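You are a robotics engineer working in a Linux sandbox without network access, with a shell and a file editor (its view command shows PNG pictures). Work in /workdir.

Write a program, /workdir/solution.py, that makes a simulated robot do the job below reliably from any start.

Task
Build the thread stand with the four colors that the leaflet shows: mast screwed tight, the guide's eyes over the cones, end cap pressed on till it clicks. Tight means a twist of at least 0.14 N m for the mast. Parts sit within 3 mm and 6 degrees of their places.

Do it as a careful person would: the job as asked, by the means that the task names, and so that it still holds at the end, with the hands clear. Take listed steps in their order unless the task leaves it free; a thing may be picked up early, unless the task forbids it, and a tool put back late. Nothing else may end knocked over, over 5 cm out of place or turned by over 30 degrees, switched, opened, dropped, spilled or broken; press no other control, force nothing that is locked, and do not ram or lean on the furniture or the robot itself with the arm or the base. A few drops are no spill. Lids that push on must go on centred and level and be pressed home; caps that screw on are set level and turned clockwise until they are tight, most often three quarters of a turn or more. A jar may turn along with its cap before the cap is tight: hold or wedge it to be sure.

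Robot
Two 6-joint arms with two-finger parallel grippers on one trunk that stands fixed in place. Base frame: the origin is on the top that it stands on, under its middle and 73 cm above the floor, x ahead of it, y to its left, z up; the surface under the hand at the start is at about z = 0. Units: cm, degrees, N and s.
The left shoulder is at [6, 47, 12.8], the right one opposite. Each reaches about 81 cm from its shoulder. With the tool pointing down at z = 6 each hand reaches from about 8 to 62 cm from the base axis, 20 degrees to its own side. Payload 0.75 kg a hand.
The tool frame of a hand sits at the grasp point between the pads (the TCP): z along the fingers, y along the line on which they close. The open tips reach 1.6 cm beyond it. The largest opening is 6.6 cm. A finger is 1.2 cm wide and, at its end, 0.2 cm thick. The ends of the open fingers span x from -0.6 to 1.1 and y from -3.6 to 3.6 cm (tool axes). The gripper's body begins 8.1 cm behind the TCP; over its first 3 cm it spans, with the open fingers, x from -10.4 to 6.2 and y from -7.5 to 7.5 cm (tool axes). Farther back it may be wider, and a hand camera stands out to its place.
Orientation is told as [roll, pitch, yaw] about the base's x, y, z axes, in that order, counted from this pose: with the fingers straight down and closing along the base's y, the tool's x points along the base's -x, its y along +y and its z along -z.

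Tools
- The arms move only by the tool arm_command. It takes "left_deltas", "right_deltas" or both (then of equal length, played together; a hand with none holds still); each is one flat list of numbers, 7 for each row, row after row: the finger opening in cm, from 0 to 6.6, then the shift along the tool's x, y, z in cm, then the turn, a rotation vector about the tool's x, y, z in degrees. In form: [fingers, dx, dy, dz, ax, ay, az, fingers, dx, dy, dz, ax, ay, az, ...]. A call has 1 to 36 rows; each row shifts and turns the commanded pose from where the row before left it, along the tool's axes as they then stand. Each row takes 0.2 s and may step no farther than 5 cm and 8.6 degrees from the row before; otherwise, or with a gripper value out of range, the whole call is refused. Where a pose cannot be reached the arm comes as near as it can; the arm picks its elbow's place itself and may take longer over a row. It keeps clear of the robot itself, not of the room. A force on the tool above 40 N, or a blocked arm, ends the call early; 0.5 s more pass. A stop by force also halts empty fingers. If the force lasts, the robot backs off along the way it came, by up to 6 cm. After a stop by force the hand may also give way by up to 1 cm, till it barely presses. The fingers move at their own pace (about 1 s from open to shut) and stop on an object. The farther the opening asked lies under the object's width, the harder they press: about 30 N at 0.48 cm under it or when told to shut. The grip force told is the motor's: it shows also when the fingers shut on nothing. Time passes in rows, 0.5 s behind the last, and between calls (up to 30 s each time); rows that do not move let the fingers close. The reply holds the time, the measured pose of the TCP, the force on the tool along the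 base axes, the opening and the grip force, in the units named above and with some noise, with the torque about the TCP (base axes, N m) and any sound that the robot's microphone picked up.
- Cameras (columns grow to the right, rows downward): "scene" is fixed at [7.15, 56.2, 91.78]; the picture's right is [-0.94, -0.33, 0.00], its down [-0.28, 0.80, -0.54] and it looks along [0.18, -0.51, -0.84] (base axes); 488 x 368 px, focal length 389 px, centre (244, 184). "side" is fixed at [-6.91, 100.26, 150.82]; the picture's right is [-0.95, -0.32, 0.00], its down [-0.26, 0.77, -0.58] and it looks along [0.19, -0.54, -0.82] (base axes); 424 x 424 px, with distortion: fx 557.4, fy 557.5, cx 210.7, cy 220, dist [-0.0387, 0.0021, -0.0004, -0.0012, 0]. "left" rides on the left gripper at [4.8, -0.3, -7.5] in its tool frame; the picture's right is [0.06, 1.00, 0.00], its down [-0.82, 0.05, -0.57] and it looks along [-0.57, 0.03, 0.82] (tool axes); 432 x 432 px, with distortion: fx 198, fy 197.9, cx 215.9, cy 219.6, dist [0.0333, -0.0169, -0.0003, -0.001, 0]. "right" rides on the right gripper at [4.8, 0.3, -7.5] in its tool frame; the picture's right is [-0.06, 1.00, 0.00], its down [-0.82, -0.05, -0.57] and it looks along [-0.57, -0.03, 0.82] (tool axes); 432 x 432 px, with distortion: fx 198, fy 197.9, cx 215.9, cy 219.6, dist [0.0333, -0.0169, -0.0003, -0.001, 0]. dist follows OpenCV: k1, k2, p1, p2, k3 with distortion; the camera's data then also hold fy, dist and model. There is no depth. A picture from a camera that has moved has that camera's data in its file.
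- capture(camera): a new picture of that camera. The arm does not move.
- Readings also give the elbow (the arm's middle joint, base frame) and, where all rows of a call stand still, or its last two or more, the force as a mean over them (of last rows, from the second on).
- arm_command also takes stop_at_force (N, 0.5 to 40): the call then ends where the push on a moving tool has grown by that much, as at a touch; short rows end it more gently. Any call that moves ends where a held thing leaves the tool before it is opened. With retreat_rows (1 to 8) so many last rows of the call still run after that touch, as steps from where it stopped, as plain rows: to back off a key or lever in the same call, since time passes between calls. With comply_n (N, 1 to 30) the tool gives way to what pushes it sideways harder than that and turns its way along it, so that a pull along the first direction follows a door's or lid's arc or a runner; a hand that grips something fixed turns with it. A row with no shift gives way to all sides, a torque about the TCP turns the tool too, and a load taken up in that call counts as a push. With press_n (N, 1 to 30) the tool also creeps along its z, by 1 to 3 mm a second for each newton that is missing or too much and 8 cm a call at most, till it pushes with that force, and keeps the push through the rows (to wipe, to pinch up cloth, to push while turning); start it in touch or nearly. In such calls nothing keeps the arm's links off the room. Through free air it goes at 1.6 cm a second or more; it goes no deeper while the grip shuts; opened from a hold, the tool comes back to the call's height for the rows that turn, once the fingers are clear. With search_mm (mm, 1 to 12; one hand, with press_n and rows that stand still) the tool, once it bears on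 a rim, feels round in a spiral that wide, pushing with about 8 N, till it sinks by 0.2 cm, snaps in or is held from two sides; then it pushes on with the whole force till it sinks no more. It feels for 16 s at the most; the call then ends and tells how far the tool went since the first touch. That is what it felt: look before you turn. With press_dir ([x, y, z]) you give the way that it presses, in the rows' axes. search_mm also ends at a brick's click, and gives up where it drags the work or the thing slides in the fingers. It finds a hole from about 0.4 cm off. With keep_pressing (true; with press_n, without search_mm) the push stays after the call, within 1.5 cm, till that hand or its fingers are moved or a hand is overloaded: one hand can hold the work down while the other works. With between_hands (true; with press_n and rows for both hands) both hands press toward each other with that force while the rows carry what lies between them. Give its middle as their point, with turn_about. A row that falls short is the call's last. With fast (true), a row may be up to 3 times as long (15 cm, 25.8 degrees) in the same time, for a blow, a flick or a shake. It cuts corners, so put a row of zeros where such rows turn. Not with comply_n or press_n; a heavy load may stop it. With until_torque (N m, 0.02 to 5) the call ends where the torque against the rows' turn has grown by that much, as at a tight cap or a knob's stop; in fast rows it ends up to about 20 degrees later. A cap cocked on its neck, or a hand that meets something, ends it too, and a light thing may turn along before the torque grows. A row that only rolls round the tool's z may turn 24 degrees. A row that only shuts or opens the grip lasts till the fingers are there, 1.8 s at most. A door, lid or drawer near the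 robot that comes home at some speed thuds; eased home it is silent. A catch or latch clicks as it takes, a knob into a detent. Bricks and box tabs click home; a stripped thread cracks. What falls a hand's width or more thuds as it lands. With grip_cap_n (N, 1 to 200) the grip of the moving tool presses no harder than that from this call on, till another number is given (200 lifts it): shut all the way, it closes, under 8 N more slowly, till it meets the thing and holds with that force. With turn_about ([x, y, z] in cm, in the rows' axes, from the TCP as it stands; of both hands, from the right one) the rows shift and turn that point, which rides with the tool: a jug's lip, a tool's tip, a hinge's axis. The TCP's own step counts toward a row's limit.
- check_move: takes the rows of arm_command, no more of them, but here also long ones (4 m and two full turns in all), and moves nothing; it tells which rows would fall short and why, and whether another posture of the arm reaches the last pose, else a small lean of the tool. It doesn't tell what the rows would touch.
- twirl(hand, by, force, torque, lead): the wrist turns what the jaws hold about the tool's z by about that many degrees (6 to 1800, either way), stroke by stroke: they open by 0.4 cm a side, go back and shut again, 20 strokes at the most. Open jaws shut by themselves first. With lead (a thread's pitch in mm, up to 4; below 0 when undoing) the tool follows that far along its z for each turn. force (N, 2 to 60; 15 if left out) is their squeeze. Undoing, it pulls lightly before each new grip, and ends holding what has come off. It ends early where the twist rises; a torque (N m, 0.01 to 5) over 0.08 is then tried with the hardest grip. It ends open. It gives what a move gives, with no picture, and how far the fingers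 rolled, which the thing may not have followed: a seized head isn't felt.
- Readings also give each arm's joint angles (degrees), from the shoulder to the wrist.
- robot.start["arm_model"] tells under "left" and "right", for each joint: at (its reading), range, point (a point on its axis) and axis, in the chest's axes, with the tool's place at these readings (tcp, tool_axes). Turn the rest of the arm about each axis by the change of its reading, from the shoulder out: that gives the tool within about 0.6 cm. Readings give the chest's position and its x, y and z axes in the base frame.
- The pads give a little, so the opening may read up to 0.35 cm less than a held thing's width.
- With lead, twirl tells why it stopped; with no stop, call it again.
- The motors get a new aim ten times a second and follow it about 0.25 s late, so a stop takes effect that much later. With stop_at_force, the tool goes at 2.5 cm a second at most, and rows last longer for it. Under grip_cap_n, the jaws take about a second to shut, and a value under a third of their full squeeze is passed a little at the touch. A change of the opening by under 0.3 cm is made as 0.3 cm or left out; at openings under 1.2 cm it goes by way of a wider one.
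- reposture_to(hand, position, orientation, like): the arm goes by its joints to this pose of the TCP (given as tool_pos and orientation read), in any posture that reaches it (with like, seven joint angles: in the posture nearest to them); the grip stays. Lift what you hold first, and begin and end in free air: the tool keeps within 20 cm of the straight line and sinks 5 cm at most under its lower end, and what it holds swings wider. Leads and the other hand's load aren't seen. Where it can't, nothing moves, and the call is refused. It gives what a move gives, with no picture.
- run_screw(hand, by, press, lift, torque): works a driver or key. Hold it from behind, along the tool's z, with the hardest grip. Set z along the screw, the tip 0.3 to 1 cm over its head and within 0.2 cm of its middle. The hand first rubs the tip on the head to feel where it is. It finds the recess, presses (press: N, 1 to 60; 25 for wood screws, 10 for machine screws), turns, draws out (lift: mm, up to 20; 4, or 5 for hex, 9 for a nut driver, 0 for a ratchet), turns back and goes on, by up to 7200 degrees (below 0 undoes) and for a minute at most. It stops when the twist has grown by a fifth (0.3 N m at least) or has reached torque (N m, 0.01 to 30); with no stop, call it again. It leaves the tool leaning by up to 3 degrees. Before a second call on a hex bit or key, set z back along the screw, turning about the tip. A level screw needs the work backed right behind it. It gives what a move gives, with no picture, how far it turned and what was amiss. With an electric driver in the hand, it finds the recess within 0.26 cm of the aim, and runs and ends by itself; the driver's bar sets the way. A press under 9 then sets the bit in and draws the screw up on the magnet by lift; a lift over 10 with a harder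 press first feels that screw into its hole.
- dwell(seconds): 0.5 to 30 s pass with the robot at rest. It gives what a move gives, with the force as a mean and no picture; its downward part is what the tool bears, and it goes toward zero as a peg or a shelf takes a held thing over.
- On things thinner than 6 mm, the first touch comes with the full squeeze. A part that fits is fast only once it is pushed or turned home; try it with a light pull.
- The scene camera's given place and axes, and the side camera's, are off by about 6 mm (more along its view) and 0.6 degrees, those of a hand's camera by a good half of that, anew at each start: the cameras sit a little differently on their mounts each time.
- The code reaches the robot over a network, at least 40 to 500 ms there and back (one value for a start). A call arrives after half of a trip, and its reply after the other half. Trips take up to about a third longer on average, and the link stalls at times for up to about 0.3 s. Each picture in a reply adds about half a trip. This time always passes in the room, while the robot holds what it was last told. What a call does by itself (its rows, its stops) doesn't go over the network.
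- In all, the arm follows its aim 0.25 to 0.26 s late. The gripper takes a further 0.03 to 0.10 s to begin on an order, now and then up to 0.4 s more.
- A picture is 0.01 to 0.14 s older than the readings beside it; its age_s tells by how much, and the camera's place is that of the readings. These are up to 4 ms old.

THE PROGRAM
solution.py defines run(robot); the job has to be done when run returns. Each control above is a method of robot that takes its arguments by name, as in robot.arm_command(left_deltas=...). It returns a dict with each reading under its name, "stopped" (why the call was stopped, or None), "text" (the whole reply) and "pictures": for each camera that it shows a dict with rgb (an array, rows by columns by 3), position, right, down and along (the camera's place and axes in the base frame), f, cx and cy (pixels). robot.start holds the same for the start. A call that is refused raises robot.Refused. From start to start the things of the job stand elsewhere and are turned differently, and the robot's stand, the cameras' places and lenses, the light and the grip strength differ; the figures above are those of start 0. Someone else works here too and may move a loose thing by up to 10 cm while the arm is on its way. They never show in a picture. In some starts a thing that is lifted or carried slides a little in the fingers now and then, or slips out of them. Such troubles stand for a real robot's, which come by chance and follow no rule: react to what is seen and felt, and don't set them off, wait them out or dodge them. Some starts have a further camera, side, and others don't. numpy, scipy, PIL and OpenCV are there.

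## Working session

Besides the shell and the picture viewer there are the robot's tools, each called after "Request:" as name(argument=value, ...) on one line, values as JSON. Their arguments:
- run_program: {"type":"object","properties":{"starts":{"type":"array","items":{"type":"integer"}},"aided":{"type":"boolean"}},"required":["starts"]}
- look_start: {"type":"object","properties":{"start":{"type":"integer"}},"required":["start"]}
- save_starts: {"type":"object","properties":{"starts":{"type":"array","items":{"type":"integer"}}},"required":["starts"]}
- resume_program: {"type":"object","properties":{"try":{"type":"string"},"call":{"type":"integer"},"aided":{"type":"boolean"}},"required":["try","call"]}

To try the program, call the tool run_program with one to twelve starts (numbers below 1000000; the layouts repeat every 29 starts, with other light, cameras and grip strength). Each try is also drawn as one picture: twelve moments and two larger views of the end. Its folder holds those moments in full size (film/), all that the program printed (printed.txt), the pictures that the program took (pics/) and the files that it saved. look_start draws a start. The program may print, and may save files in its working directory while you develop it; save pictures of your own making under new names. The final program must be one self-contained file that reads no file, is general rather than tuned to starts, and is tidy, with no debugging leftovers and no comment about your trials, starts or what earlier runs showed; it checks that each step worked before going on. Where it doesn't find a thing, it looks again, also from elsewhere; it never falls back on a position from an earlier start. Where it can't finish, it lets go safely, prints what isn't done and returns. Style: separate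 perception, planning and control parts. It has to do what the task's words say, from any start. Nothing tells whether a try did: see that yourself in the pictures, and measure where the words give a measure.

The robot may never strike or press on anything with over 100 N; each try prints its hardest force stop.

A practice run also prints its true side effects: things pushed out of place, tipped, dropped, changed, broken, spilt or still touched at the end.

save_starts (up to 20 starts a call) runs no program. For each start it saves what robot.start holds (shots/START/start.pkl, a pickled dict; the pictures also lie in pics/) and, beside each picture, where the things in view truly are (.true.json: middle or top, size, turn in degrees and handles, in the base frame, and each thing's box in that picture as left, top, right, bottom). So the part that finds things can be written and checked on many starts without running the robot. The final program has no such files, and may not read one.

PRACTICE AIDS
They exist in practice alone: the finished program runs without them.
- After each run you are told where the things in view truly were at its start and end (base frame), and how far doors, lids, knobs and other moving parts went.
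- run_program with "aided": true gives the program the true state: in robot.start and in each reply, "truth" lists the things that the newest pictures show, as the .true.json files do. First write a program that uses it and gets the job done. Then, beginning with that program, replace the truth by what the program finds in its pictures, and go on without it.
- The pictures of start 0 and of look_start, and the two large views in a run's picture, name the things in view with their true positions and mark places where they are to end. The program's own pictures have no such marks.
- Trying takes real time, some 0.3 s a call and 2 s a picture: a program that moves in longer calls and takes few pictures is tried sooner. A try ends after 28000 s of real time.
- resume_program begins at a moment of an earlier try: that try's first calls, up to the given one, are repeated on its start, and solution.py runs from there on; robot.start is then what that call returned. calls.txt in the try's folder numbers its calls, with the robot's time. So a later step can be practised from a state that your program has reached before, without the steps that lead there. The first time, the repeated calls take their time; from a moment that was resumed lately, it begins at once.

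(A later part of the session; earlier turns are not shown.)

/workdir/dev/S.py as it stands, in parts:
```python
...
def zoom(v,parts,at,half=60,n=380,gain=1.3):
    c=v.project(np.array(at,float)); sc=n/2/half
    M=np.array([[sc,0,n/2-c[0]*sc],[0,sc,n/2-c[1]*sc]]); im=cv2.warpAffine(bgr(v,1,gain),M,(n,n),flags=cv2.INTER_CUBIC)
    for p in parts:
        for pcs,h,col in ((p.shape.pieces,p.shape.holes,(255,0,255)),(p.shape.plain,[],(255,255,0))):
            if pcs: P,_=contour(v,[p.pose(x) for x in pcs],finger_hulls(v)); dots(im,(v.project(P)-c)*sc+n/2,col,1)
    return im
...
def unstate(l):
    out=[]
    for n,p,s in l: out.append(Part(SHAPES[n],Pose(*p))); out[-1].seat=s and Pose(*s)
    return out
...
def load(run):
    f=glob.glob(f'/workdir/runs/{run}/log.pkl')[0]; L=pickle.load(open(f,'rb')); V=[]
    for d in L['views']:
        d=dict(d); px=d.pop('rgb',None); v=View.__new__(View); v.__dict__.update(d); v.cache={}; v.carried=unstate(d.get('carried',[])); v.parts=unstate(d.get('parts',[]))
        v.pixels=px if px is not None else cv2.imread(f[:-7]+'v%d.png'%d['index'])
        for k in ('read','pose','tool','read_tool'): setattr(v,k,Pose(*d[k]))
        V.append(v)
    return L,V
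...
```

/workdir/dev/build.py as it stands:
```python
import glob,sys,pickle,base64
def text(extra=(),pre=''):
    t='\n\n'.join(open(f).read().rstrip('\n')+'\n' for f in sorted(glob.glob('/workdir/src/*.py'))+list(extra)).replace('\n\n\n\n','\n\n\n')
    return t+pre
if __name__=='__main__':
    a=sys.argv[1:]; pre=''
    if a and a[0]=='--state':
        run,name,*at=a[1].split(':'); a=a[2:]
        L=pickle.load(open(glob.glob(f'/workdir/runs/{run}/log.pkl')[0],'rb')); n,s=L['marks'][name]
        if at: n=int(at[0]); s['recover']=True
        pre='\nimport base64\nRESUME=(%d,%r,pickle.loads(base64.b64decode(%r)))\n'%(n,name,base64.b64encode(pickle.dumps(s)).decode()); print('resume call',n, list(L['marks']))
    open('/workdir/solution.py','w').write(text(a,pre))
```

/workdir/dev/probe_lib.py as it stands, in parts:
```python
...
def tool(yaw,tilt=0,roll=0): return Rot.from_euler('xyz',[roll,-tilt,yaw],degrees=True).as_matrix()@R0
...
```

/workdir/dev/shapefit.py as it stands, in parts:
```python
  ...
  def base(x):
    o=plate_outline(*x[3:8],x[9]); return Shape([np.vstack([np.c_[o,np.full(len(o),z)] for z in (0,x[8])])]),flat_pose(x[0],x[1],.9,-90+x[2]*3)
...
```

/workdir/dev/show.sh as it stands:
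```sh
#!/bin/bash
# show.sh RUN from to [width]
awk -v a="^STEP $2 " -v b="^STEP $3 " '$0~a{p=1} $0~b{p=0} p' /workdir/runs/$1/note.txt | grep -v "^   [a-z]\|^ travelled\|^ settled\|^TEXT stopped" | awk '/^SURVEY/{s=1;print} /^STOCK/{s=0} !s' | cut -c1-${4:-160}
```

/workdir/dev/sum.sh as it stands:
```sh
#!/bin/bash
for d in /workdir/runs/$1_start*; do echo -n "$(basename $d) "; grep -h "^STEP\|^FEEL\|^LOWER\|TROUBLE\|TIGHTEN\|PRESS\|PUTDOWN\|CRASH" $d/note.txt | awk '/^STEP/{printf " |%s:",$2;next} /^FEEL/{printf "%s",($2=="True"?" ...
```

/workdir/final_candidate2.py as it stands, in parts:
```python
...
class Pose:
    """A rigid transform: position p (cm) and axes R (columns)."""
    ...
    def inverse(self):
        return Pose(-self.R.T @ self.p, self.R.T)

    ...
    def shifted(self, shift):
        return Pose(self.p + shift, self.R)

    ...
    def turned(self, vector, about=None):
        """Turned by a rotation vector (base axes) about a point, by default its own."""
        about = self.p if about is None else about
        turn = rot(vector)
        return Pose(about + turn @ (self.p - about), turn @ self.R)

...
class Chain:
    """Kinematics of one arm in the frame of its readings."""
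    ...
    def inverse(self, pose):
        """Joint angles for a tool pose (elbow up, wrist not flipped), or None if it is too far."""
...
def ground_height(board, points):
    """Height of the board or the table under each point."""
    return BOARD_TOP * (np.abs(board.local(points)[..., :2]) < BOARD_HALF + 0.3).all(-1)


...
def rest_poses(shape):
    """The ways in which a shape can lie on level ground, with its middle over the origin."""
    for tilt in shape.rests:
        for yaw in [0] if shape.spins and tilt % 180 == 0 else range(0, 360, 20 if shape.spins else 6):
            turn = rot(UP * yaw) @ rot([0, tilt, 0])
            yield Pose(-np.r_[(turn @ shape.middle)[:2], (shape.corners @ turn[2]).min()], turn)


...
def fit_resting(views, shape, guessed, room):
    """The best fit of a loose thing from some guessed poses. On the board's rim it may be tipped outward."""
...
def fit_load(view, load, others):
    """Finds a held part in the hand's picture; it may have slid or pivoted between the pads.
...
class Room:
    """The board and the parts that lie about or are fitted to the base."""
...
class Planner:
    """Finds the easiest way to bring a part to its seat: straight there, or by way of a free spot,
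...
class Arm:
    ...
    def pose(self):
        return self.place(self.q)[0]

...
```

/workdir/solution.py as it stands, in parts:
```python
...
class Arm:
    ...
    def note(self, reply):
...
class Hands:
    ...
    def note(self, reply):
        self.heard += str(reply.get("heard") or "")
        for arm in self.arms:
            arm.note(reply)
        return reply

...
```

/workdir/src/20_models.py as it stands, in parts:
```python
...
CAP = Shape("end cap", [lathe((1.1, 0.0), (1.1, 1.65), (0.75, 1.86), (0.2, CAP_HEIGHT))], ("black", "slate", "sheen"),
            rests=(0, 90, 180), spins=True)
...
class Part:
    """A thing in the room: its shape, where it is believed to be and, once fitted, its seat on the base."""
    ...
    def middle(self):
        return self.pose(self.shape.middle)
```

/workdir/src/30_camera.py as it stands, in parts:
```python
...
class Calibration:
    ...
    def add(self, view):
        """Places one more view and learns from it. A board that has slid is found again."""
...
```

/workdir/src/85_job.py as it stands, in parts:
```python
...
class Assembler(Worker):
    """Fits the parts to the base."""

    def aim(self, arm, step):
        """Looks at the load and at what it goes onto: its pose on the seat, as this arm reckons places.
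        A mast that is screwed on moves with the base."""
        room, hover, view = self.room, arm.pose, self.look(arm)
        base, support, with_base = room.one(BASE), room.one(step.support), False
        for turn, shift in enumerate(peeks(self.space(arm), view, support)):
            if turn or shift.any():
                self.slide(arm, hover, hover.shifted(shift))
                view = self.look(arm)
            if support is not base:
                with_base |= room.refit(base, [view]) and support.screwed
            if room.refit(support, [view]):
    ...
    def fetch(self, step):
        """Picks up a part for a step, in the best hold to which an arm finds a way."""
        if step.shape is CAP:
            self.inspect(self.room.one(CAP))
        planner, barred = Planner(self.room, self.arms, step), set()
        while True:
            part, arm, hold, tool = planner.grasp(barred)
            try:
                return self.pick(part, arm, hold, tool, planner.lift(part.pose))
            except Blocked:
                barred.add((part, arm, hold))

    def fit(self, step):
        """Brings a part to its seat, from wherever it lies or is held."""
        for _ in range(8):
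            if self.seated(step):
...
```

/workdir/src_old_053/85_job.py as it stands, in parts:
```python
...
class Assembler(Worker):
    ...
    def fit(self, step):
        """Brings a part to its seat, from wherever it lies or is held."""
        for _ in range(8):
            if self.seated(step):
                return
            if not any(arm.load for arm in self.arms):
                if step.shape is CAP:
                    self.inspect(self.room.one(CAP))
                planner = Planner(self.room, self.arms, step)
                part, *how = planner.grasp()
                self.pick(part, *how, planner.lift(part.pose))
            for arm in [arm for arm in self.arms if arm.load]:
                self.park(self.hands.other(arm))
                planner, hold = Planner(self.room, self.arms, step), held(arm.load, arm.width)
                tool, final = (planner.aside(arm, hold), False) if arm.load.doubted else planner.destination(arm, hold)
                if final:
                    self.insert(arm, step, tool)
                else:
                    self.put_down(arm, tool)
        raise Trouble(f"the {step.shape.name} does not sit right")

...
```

View /workdir/v/m.png

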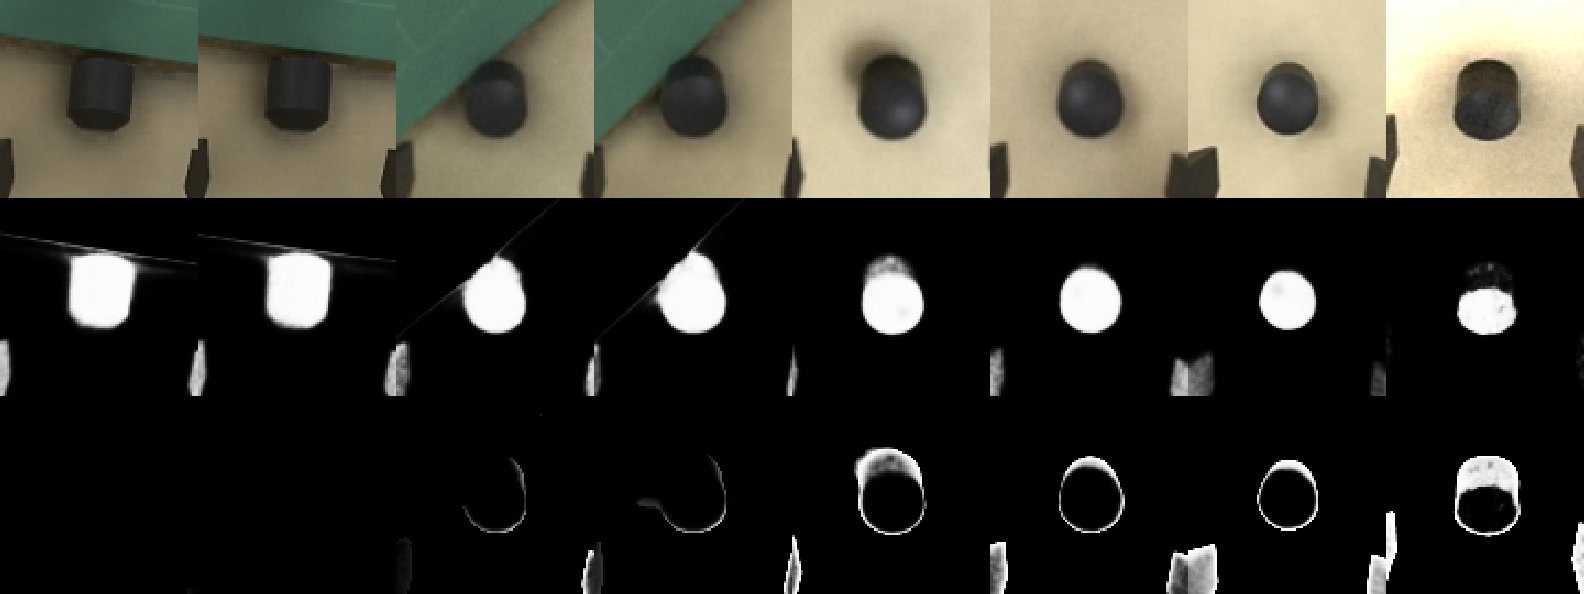

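```bash
cd /workdir && python3 - <<'E'
def sub(f,a,b):
    t=open(f).read(); assert t.count(a)==1,(f,a,t.count(a)); open(f,'w').write(t.replace(a,b))
sub('src/85_job.py','''    """Fits the parts to the base."""
''','''    """Fits the parts to the base."""

    def __init__(self, robot):
        super().__init__(robot)
        self.failed_picks = set()
''')
sub('src/85_job.py','''        """Picks up a part for a step, in the best hold to which an arm finds a way."""
''','''        """Picks up a part for a step, in the best hold to which an arm finds a way and that hasn't just failed."""
''')
sub('src/85_job.py','''        planner, barred = Planner(self.room, self.arms, step), set()
        while True:
''','''        planner = Planner(self.room, self.arms, step)
        barred, self.failed_picks = self.failed_picks, set()
        while True:
''')
sub('src/85_job.py','''                barred.add((part, arm, hold))
''','''                barred.add((part, arm, hold))
            except Trouble:
                self.failed_picks = barred | {(part, arm, hold)}
                raise
''')
E
awk 'length>120{print FILENAME": "FNR}' src/*.py; cd dev; cat > t144.py <<'E'
from S import *
OLD,NEW=("black","slate"),("black","slate","sheen")
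class Cal: pass
def room_of(L,parts,board):
    c=Cal(); c.board=board; c.chains={h:Chain(L['start'],h) for h in('left','right')}; r=Room(c); r.parts=parts; return r
for run in sys.argv[1:]:
    L,V=load(run)
    if 'step10' not in L['marks']: continue
    n,s=L['marks']['step10']; parts=unstate(s['parts']); cap=[p for p in parts if p.shape is CAP][0]
    first=[f for f in L['fits'] if f[0]==CAP.name and len(f[1])==1][0][1][0]
    views=[v for v in V[first-3:first] if v.call>n]; room=room_of(L,[p for p in parts if p is not cap],Pose(*views[-1].board)); res=[]
    floor=np.r_[cap.middle[:2],ground_height(room.board,cap.middle)]
    for m,extra in ((OLD,0),(NEW,0),(NEW,1)):
        CAP.materials=m; start=cap.pose.turned([30,50,0],cap.middle) if extra else cap.pose
        res.append(fit_resting(views,CAP,[start]+[p.shifted(floor) for p in rest_poses(CAP)],room))
    print(run,len(views),' '.join('%.2f/t%d'%(f.share,f.pose.tilt) for f in res),'d%.2f'%np.linalg.norm(res[0].pose(CAP.middle)-res[1].pose(CAP.middle)),end=' ; ',flush=True)
E
export OMP_NUM_THREADS=1
A=$(cd ../runs; ls -d 043_* 068_* 059_*); B=$(cd ../runs; ls -d 048_* 050_*)
(timeout 400 python3 t144.py $A > /tmp/a.txt 2>&1 &); timeout 400 python3 t144.py $B > /tmp/b.txt 2>&1; sleep 5; cat /tmp/a.txt /tmp/b.txt | fold -w 200; echo; ./show.sh 050_start166 10 11 | grep "^ load\|^PICK\|^PUT\|^INSERT\|^FEEL" | head -12
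python3 - <<'E'
from S import *
L,V=load('050_start166'); H=[v for v in V if v.carried and v.carried[0].shape is CAP and v.parts]; v=H[1]; old=v.carried[0]; l=Part(CAP,v.tool.inverse()@old.pose); v.carried=[]
fit_load(v,l,v.parts); new=v.carried[0]; v.carried=[]
cv2.imwrite('/workdir/v/m.png',np.hstack([zoom(v,[p],new.middle,70) for p in (old,new)]))
E
```

```text
043_start127 3 0.98/t0 0.98/t0 0.98/t0 d0.00 ; 043_start131 3 0.72/t0 0.72/t0 0.72/t0 d0.00 ; 043_start133 3 0.96/t0 0.96/t0 0.96/t0 d0.00 ; 043_start134 3 0.99/t0 0.99/t0 0.99/t0 d0.00 ; 043_start135
 3 0.90/t30 0.81/t27 0.81/t27 d0.04 ; 043_start137 3 0.99/t0 0.99/t0 0.99/t0 d0.00 ; 043_start139 3 0.95/t0 0.98/t0 0.98/t0 d0.00 ; 043_start140 3 0.99/t0 0.99/t0 0.99/t0 d0.00 ; 043_start141 3 0.87/t
0 0.87/t0 0.87/t0 d0.00 ; 043_start142 3 0.98/t0 0.98/t0 0.98/t0 d0.00 ; 043_start143 3 0.92/t3 0.94/t3 0.94/t3 d0.01 ; 043_start144 3 0.97/t0 0.99/t0 0.99/t0 d0.00 ; 059_start170 3 0.89/t0 0.89/t0 0.
89/t0 d0.00 ; 059_start179 3 0.99/t0 0.99/t0 0.99/t0 d0.00 ; 068_start161 3 0.88/t85 0.88/t85 0.88/t85 d0.00 ; 068_start170 3 0.96/t0 0.96/t0 0.96/t0 d0.00 ; 068_start173 3 0.99/t0 0.99/t0 0.99/t0 d0.
00 ; 068_start177 3 0.71/t0 0.71/t0 0.86/t9 d0.00 ; 068_start179 3 0.99/t0 0.99/t0 0.99/t0 d0.00 ; 068_start25 3 0.87/t0 0.87/t0 0.87/t0 d0.00 ; 048_start145 3 0.97/t0 0.97/t0 0.97/t0 d0.00 ; 048_star
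t146 3 0.90/t4 0.90/t4 0.88/t3 d0.00 ; 048_start147 3 0.97/t0 0.97/t0 0.97/t0 d0.00 ; 048_start148 3 0.85/t0 0.85/t0 0.85/t0 d0.00 ; 048_start149 3 0.93/t0 0.93/t0 0.93/t0 d0.00 ; 048_start150 3 0.98/
t0 0.98/t0 0.98/t0 d0.00 ; 048_start151 3 0.95/t0 0.95/t0 0.95/t0 d0.00 ; 048_start152 3 0.96/t0 0.96/t0 0.96/t0 d0.00 ; 048_start153 3 0.98/t0 0.98/t0 0.98/t0 d0.00 ; 048_start154 3 0.90/t0 0.90/t0 0
.90/t0 d0.00 ; 048_start155 3 0.96/t0 0.96/t0 0.96/t0 d0.00 ; 048_start156 3 0.92/t0 0.92/t0 0.92/t0 d0.00 ; 050_start157 3 0.87/t2 0.87/t2 0.87/t2 d0.00 ; 050_start158 3 0.99/t0 0.99/t0 0.99/t0 d0.00
 ; 050_start160 3 0.98/t0 0.98/t0 0.98/t0 d0.00 ; 050_start161 3 0.91/t86 0.91/t86 0.91/t86 d0.00 ; 050_start163 3 0.96/t0 0.96/t0 0.96/t0 d0.00 ; 050_start164 3 0.86/t29 0.79/t27 0.79/t27 d0.07 ; 050
_start165 3 0.98/t0 0.98/t0 0.98/t0 d0.00 ; 050_start166 3 0.98/t0 0.98/t0 0.98/t0 d0.00 ; 050_start168 3 0.92/t2 0.95/t3 0.94/t2 d0.00 ; 050_start169 3 0.99/t0 0.99/t0 0.99/t0 d0.00 ; 
PICK end cap left lean 0 p[33.75 40.35  0.89] t0.0/153 y0.0 q [ 14.   0. 131.   0.  49.  17.]
 load v94 slid [-0.04  0.08  0.13] turned [-0.31 -0.26  0.  ] 0.94/32   g2.07
PUTDOWN left p[13.96 -2.93  2.13] t179.4/157 y90.0
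 load v95 slid [-0.3  -0.06  1.28] turned [  0.14 -30.3    0.18] 0.72/23 WIDE  g2.07
PICK end cap right lean 20 p[13.65 -2.66  0.01] t0.0/-87 y-0.0 q [ 81.  18. 112.  -2.  31.   5.]
 load v100 slid [-0.02  0.05 -0.  ] turned [ 0.1  -0.12 -0.07] 0.94/34   g2.11
INSERT right q [58. 20. 57. -0. 82.  2.]
 load v101 slid [ 0.05  0.04 -0.05] turned [ 0.11 -0.34 -0.06] 0.95/35   g2.11
FEEL True off [0.04 0.04] h [ 0.89  0.64  0.57  0.32 -0.02 -0.22 -0.26 -0.3  -0.54] side [0.21 0.05 0.08 0.01 0.04 0.05 0.01 0.03 0.04] Fz 4.9
 load v102 slid [-0.   -0.    0.02] turned [ 0.16 -0.2  -0.09] 0.97/35   g2.11
 load v103 slid [ 0.02  0.01 -0.02] turned [ 0.09 -0.31 -0.09] 0.97/31   g2.11
FEEL False off [ 0.04 -0.05] h [ 1.07  0.77  0.5   0.41  0.09 -0.   -0.05 -0.1 ] side [0.04 0.05 0.03 0.05 0.09 0.06 0.07 0.12] Fz 14.1
```

View /workdir/v/m.png

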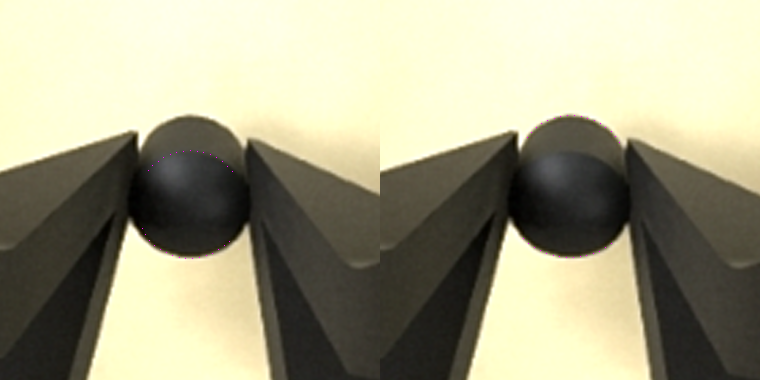

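```bash
cd /workdir && python3 dev/build.py dev/rec.py && python3 -m py_compile solution.py && cd dev && OMP_NUM_THREADS=1 timeout 300 python3 dry.py 16 3
```

```text
16 19s/413s |L0|L0|L0|L20|cR29|cR10|cR0|cR0|M L14 t70 screw L21/170|G L10h>(34,30)L29 (c7 e43) tilt37|C  i3L55>(13,-13) !4 i3L20 domel20/e43 barr0
3 15s/416s |L0|L0|L0|L20|cR20|cR0|cR52>(13,-31)R0|cR0|M L22 t50 screw R0/320|G R0>(37,-20)R29h (c7 e36) tilt17|C  i3L29 domer10/e45 barr0
```

Request:
run_program(starts=[190,164,166])

```text
start 190: the program ran to its end; ended at 736 s after 479 calls; force stops 0; side effects: none; picture: runs/070_start190/film.png
truly, at the start (base frame, cm): cone stand base middle [29.8, 2.0, 4.8], turned -90.0 degrees; cone holder middle [26.0, 24.0, 3.0], turned -90.0 degrees; cone holder middle [43.3, 37.5, 3.0], turned -154.0 degrees; cone holder middle [34.8, 24.0, 3.0], turned -90.0 degrees; cone holder middle [35.5, 43.9, 3.0], turned -9.0 degrees; blue thread cone middle [38.7, -38.3, 6.1], turned -72.0 degrees; white thread cone middle [26.0, -19.5, 6.1], turned -90.0 degrees; black thread cone middle [38.4, -29.2, 6.1], turned -139.0 degrees; beige thread cone middle [35.0, -19.5, 6.1], turned -90.0 degrees; thread guide middle [43.2, 2.0, 1.6], turned -90.0 degrees; mast middle [27.0, 41.8, 13.8], turned -90.0 degrees; end cap middle [43.1, 48.7, 1.1], turned -168.0 degrees; red thread cone middle [26.0, -28.5, 6.1], turned -90.0 degrees; green work board middle [34.5, 2.0, 0.5], turned -90.0 degrees; leaflet middle [62.8, 17.3, 13.3], turned -88.0 degrees; peg block middle [27.0, 41.8, 2.5], turned -90.0 degrees
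truly, at the end (base frame, cm): cone stand base middle [29.8, 2.0, 4.8], turned -90.0 degrees; cone holder middle [27.3, 5.8, 4.6], turned -99.0 degrees; cone holder middle [27.3, 13.3, 4.6], turned 163.0 degrees; cone holder middle [27.3, -1.7, 4.6], turned -106.0 degrees; cone holder middle [27.3, -9.2, 4.6], turned 50.0 degrees; blue thread cone middle [27.3, 13.4, 8.1], turned -30.0 degrees; white thread cone middle [27.1, 5.9, 8.1], turned 9.0 degrees; black thread cone middle [27.3, -1.7, 8.1], turned -102.0 degrees; beige thread cone middle [27.4, -9.1, 8.1], turned -77.0 degrees; thread guide middle [30.7, 2.0, 24.4], turned -90.0 degrees; mast middle [33.5, 2.0, 15.0], turned -138.0 degrees; end cap middle [33.5, 2.0, 26.1], turned 114.0 degrees; red thread cone middle [26.0, -28.5, 6.1], turned -90.0 degrees; peg block middle [27.0, 41.8, 2.5], turned -90.0 degrees
The leaflet shows: blue, white, black, beige
The thread stand is built.

start 164: the program ran to its end; ended at 732 s after 448 calls; force stops 0; side effects: none; picture: runs/070_start164/film.png
truly, at the start (base frame, cm): cone stand base middle [22.7, 2.4, 4.8], turned 84.0 degrees; cone holder middle [42.1, 38.2, 3.0], turned 125.0 degrees; cone holder middle [42.6, 30.7, 3.0], turned -177.0 degrees; cone holder middle [34.8, 24.0, 3.0], turned -90.0 degrees; cone holder middle [34.8, 32.8, 3.0], turned -90.0 degrees; blue thread cone middle [31.6, -42.0, 6.1], turned 153.0 degrees; white thread cone middle [42.9, -31.0, 6.1], turned 126.0 degrees; black thread cone middle [46.8, -21.3, 6.1], turned 153.0 degrees; beige thread cone middle [35.0, -19.5, 6.1], turned -90.0 degrees; thread guide middle [36.4, 3.0, 1.6], turned 91.0 degrees; mast middle [27.0, 41.8, 13.8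], turned -90.0 degrees; end cap middle [40.3, 48.3, 1.4], turned 100.0 degrees; red thread cone middle [26.0, -28.5, 6.1], turned -90.0 degrees; green work board middle [34.5, 2.0, 0.5], turned -90.0 degrees; peg block middle [27.0, 41.8, 2.5], turned -90.0 degrees; leaflet middle [61.8, 13.1, 13.3], turned -91.0 degrees
truly, at the end (base frame, cm): cone stand base middle [22.3, 2.5, 4.8], turned 82.0 degrees; cone holder middle [25.2, 5.9, 4.6], turned 79.0 degrees; cone holder middle [24.3, -1.5, 4.6], turned 151.0 degrees; cone holder middle [23.2, -8.9, 4.6], turned -108.0 degrees; cone holder middle [26.3, 13.3, 4.6], turned -132.0 degrees; blue thread cone middle [23.3, -8.8, 8.1], turned -167.0 degrees; white thread cone middle [24.3, -1.4, 8.1], turned 173.0 degrees; black thread cone middle [25.1, 5.9, 8.1], turned 178.0 degrees; beige thread cone middle [26.4, 13.2, 8.1], turned -70.0 degrees; thread guide middle [21.4, 2.7, 24.4], turned 83.0 degrees; mast middle [18.6, 3.0, 15.0], turned -160.0 degrees; end cap middle [18.6, 3.0, 26.1], turned 1.0 degrees; red thread cone middle [26.0, -28.5, 6.1], turned -90.0 degrees; peg block middle [27.0, 41.8, 2.5], turned -90.0 degrees
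The leaflet shows: blue, white, black, beige
The thread stand is built.

start 166: the program ran to its end; ended at 819 s after 552 calls; force stops 0; side effects: none; picture: runs/070_start166/film.png
truly, at the start (base frame, cm): cone stand base middle [29.8, -3.0, 4.8], turned -90.0 degrees; cone holder middle [26.0, 19.0, 3.0], turned -90.0 degrees; cone holder middle [39.1, 27.7, 3.0], turned -1.0 degrees; cone holder middle [34.6, 16.8, 3.0], turned -1.0 degrees; cone holder middle [45.0, 37.2, 3.0], turned 126.0 degrees; blue thread cone middle [43.5, -28.2, 6.1], turned 54.0 degrees; white thread cone middle [26.0, -24.5, 6.1], turned -90.0 degrees; black thread cone middle [39.4, -37.4, 6.1], turned 13.0 degrees; beige thread cone middle [35.0, -24.5, 6.1], turned -90.0 degrees; thread guide middle [43.9, -4.5, 1.6], turned 96.0 degrees; mast middle [27.0, 36.8, 13.8], turned -90.0 degrees; end cap middle [32.9, 40.5, 1.9], turned -107.0 degrees; green work board middle [34.5, -3.0, 0.5], turned -90.0 degrees; red thread cone middle [26.0, -33.5, 6.1], turned -90.0 degrees; leaflet middle [60.9, 10.8, 13.3], turned -90.0 degrees; peg block middle [27.0, 36.8, 2.5], turned -90.0 degrees
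truly, at the end (base frame, cm): cone stand base middle [29.8, -3.0, 4.8], turned -90.0 degrees; cone holder middle [27.3, -14.2, 4.6], turned -171.0 degrees; cone holder middle [27.3, 0.8, 4.6], turned -39.0 degrees; cone holder middle [27.3, 8.2, 4.6], turned -13.0 degrees; cone holder middle [27.3, -6.7, 4.6], turned 95.0 degrees; blue thread cone middle [27.2, 8.3, 8.1], turned -23.0 degrees; white thread cone middle [27.4, 0.9, 8.1], turned -66.0 degrees; black thread cone middle [27.3, -6.5, 8.1], turned 57.0 degrees; beige thread cone middle [27.4, -14.2, 8.1], turned -74.0 degrees; thread guide middle [30.7, -2.9, 24.4], turned -91.0 degrees; mast middle [33.5, -3.0, 15.0], turned -121.0 degrees; end cap middle [33.5, -3.0, 26.1], turned 129.0 degrees; red thread cone middle [26.0, -33.5, 6.1], turned -90.0 degrees; peg block middle [27.0, 36.8, 2.5], turned -90.0 degrees
The leaflet shows: blue, white, black, beige
The thread stand is built.
```

```bash
cd /workdir && dev/sum.sh 070; dev/show.sh 070_start190 10 11 | grep "^ load\|^PICK\|^PUT\|^INSERT\|^INSP\|refit end" | head -14; python3 dev/build.py && python3 -m py_compile solution.py && cp solution.py final_candidate3.py && cp -r src src_old_071 && md5sum solution.py && grep -c "note.txt" solution.py
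```

```text
070_start164  |0:+ |1:+ |2:+ |3:+ |4:+ |5:+ |6:-+ |7:>+ |8:-+TT |9:+ |10:-+-PT CALLS 448 MB 271 cpu 62.71
070_start166  |0:+ |1:+ |2:+ |3:>+ |4:+ |5:+ |6:+ |7:+ |8:--+TFTFTFTFTT |9:>+ |10:>+-PT CALLS 552 MB 271 cpu 66.22
070_start190  |0:+ |1:+ |2:+ |3:+ |4:-+ |5:--+ |6:+ |7:+ |8:--+TT |9:>+ |10:>+-PT CALLS 479 MB 271 cpu 71.87
INSPECTED p[43.15 47.69  1.05] t86.5/96 y38.8
PICK end cap left lean 55 p[43.15 47.69  1.05] t86.5/96 y38.8 q [-19.  20. 112.  35.  62.  55.]
 refit end cap v96 1 p[43.12 47.62  1.1 ] t86.4/94 y37.5 moved [-0.04 -0.08  0.04] 0.89/39 
 load v97 slid [-0.01  0.   -0.06] turned [-0.63 -0.08  0.91] 0.91/31   g2.07
PUTDOWN left p[ 13.69 -13.9    2.1 ] t144.0/-92 y91.7
 load v98 slid [0.08 0.05 0.06] turned [ 0.02 -0.33  0.04] 0.83/30   g2.07
 refit end cap v99 1 p[ 13.78 -13.92   0.03] t1.5/98 y-96.0 moved [-0.05  0.19  0.03] 0.79/37 0.98/44 
INSPECTED p[ 13.82 -14.11  -0.01] t0.0/-88 y0.0
PICK end cap left lean 20 p[ 13.82 -14.11  -0.01] t0.0/-88 y0.0 q [82. 46. 61.  3. 54. -8.]
 refit end cap v103 1 p[ 13.78 -14.07   0.  ] t0.0/129 y0.0 moved [-0.04  0.04  0.01] 0.89/41 
 load v104 slid [-0.04  0.05  0.23] turned [-0.14 -0.03  0.11] 0.97/32   g2.06
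INSERT left q [61. 22. 54. -6. 85. 19.]
 load v105 slid [-0.03  0.05  0.04] turned [-0.29 -0.46  0.22] 0.82/28   g2.06
 load v106 slid [ 0.01 -0.03  0.03] turned [-0.17 -0.46  0.22] 0.85/28   g2.06
b48abf2c1cc9773f3177f06175b79763  solution.py
0
```

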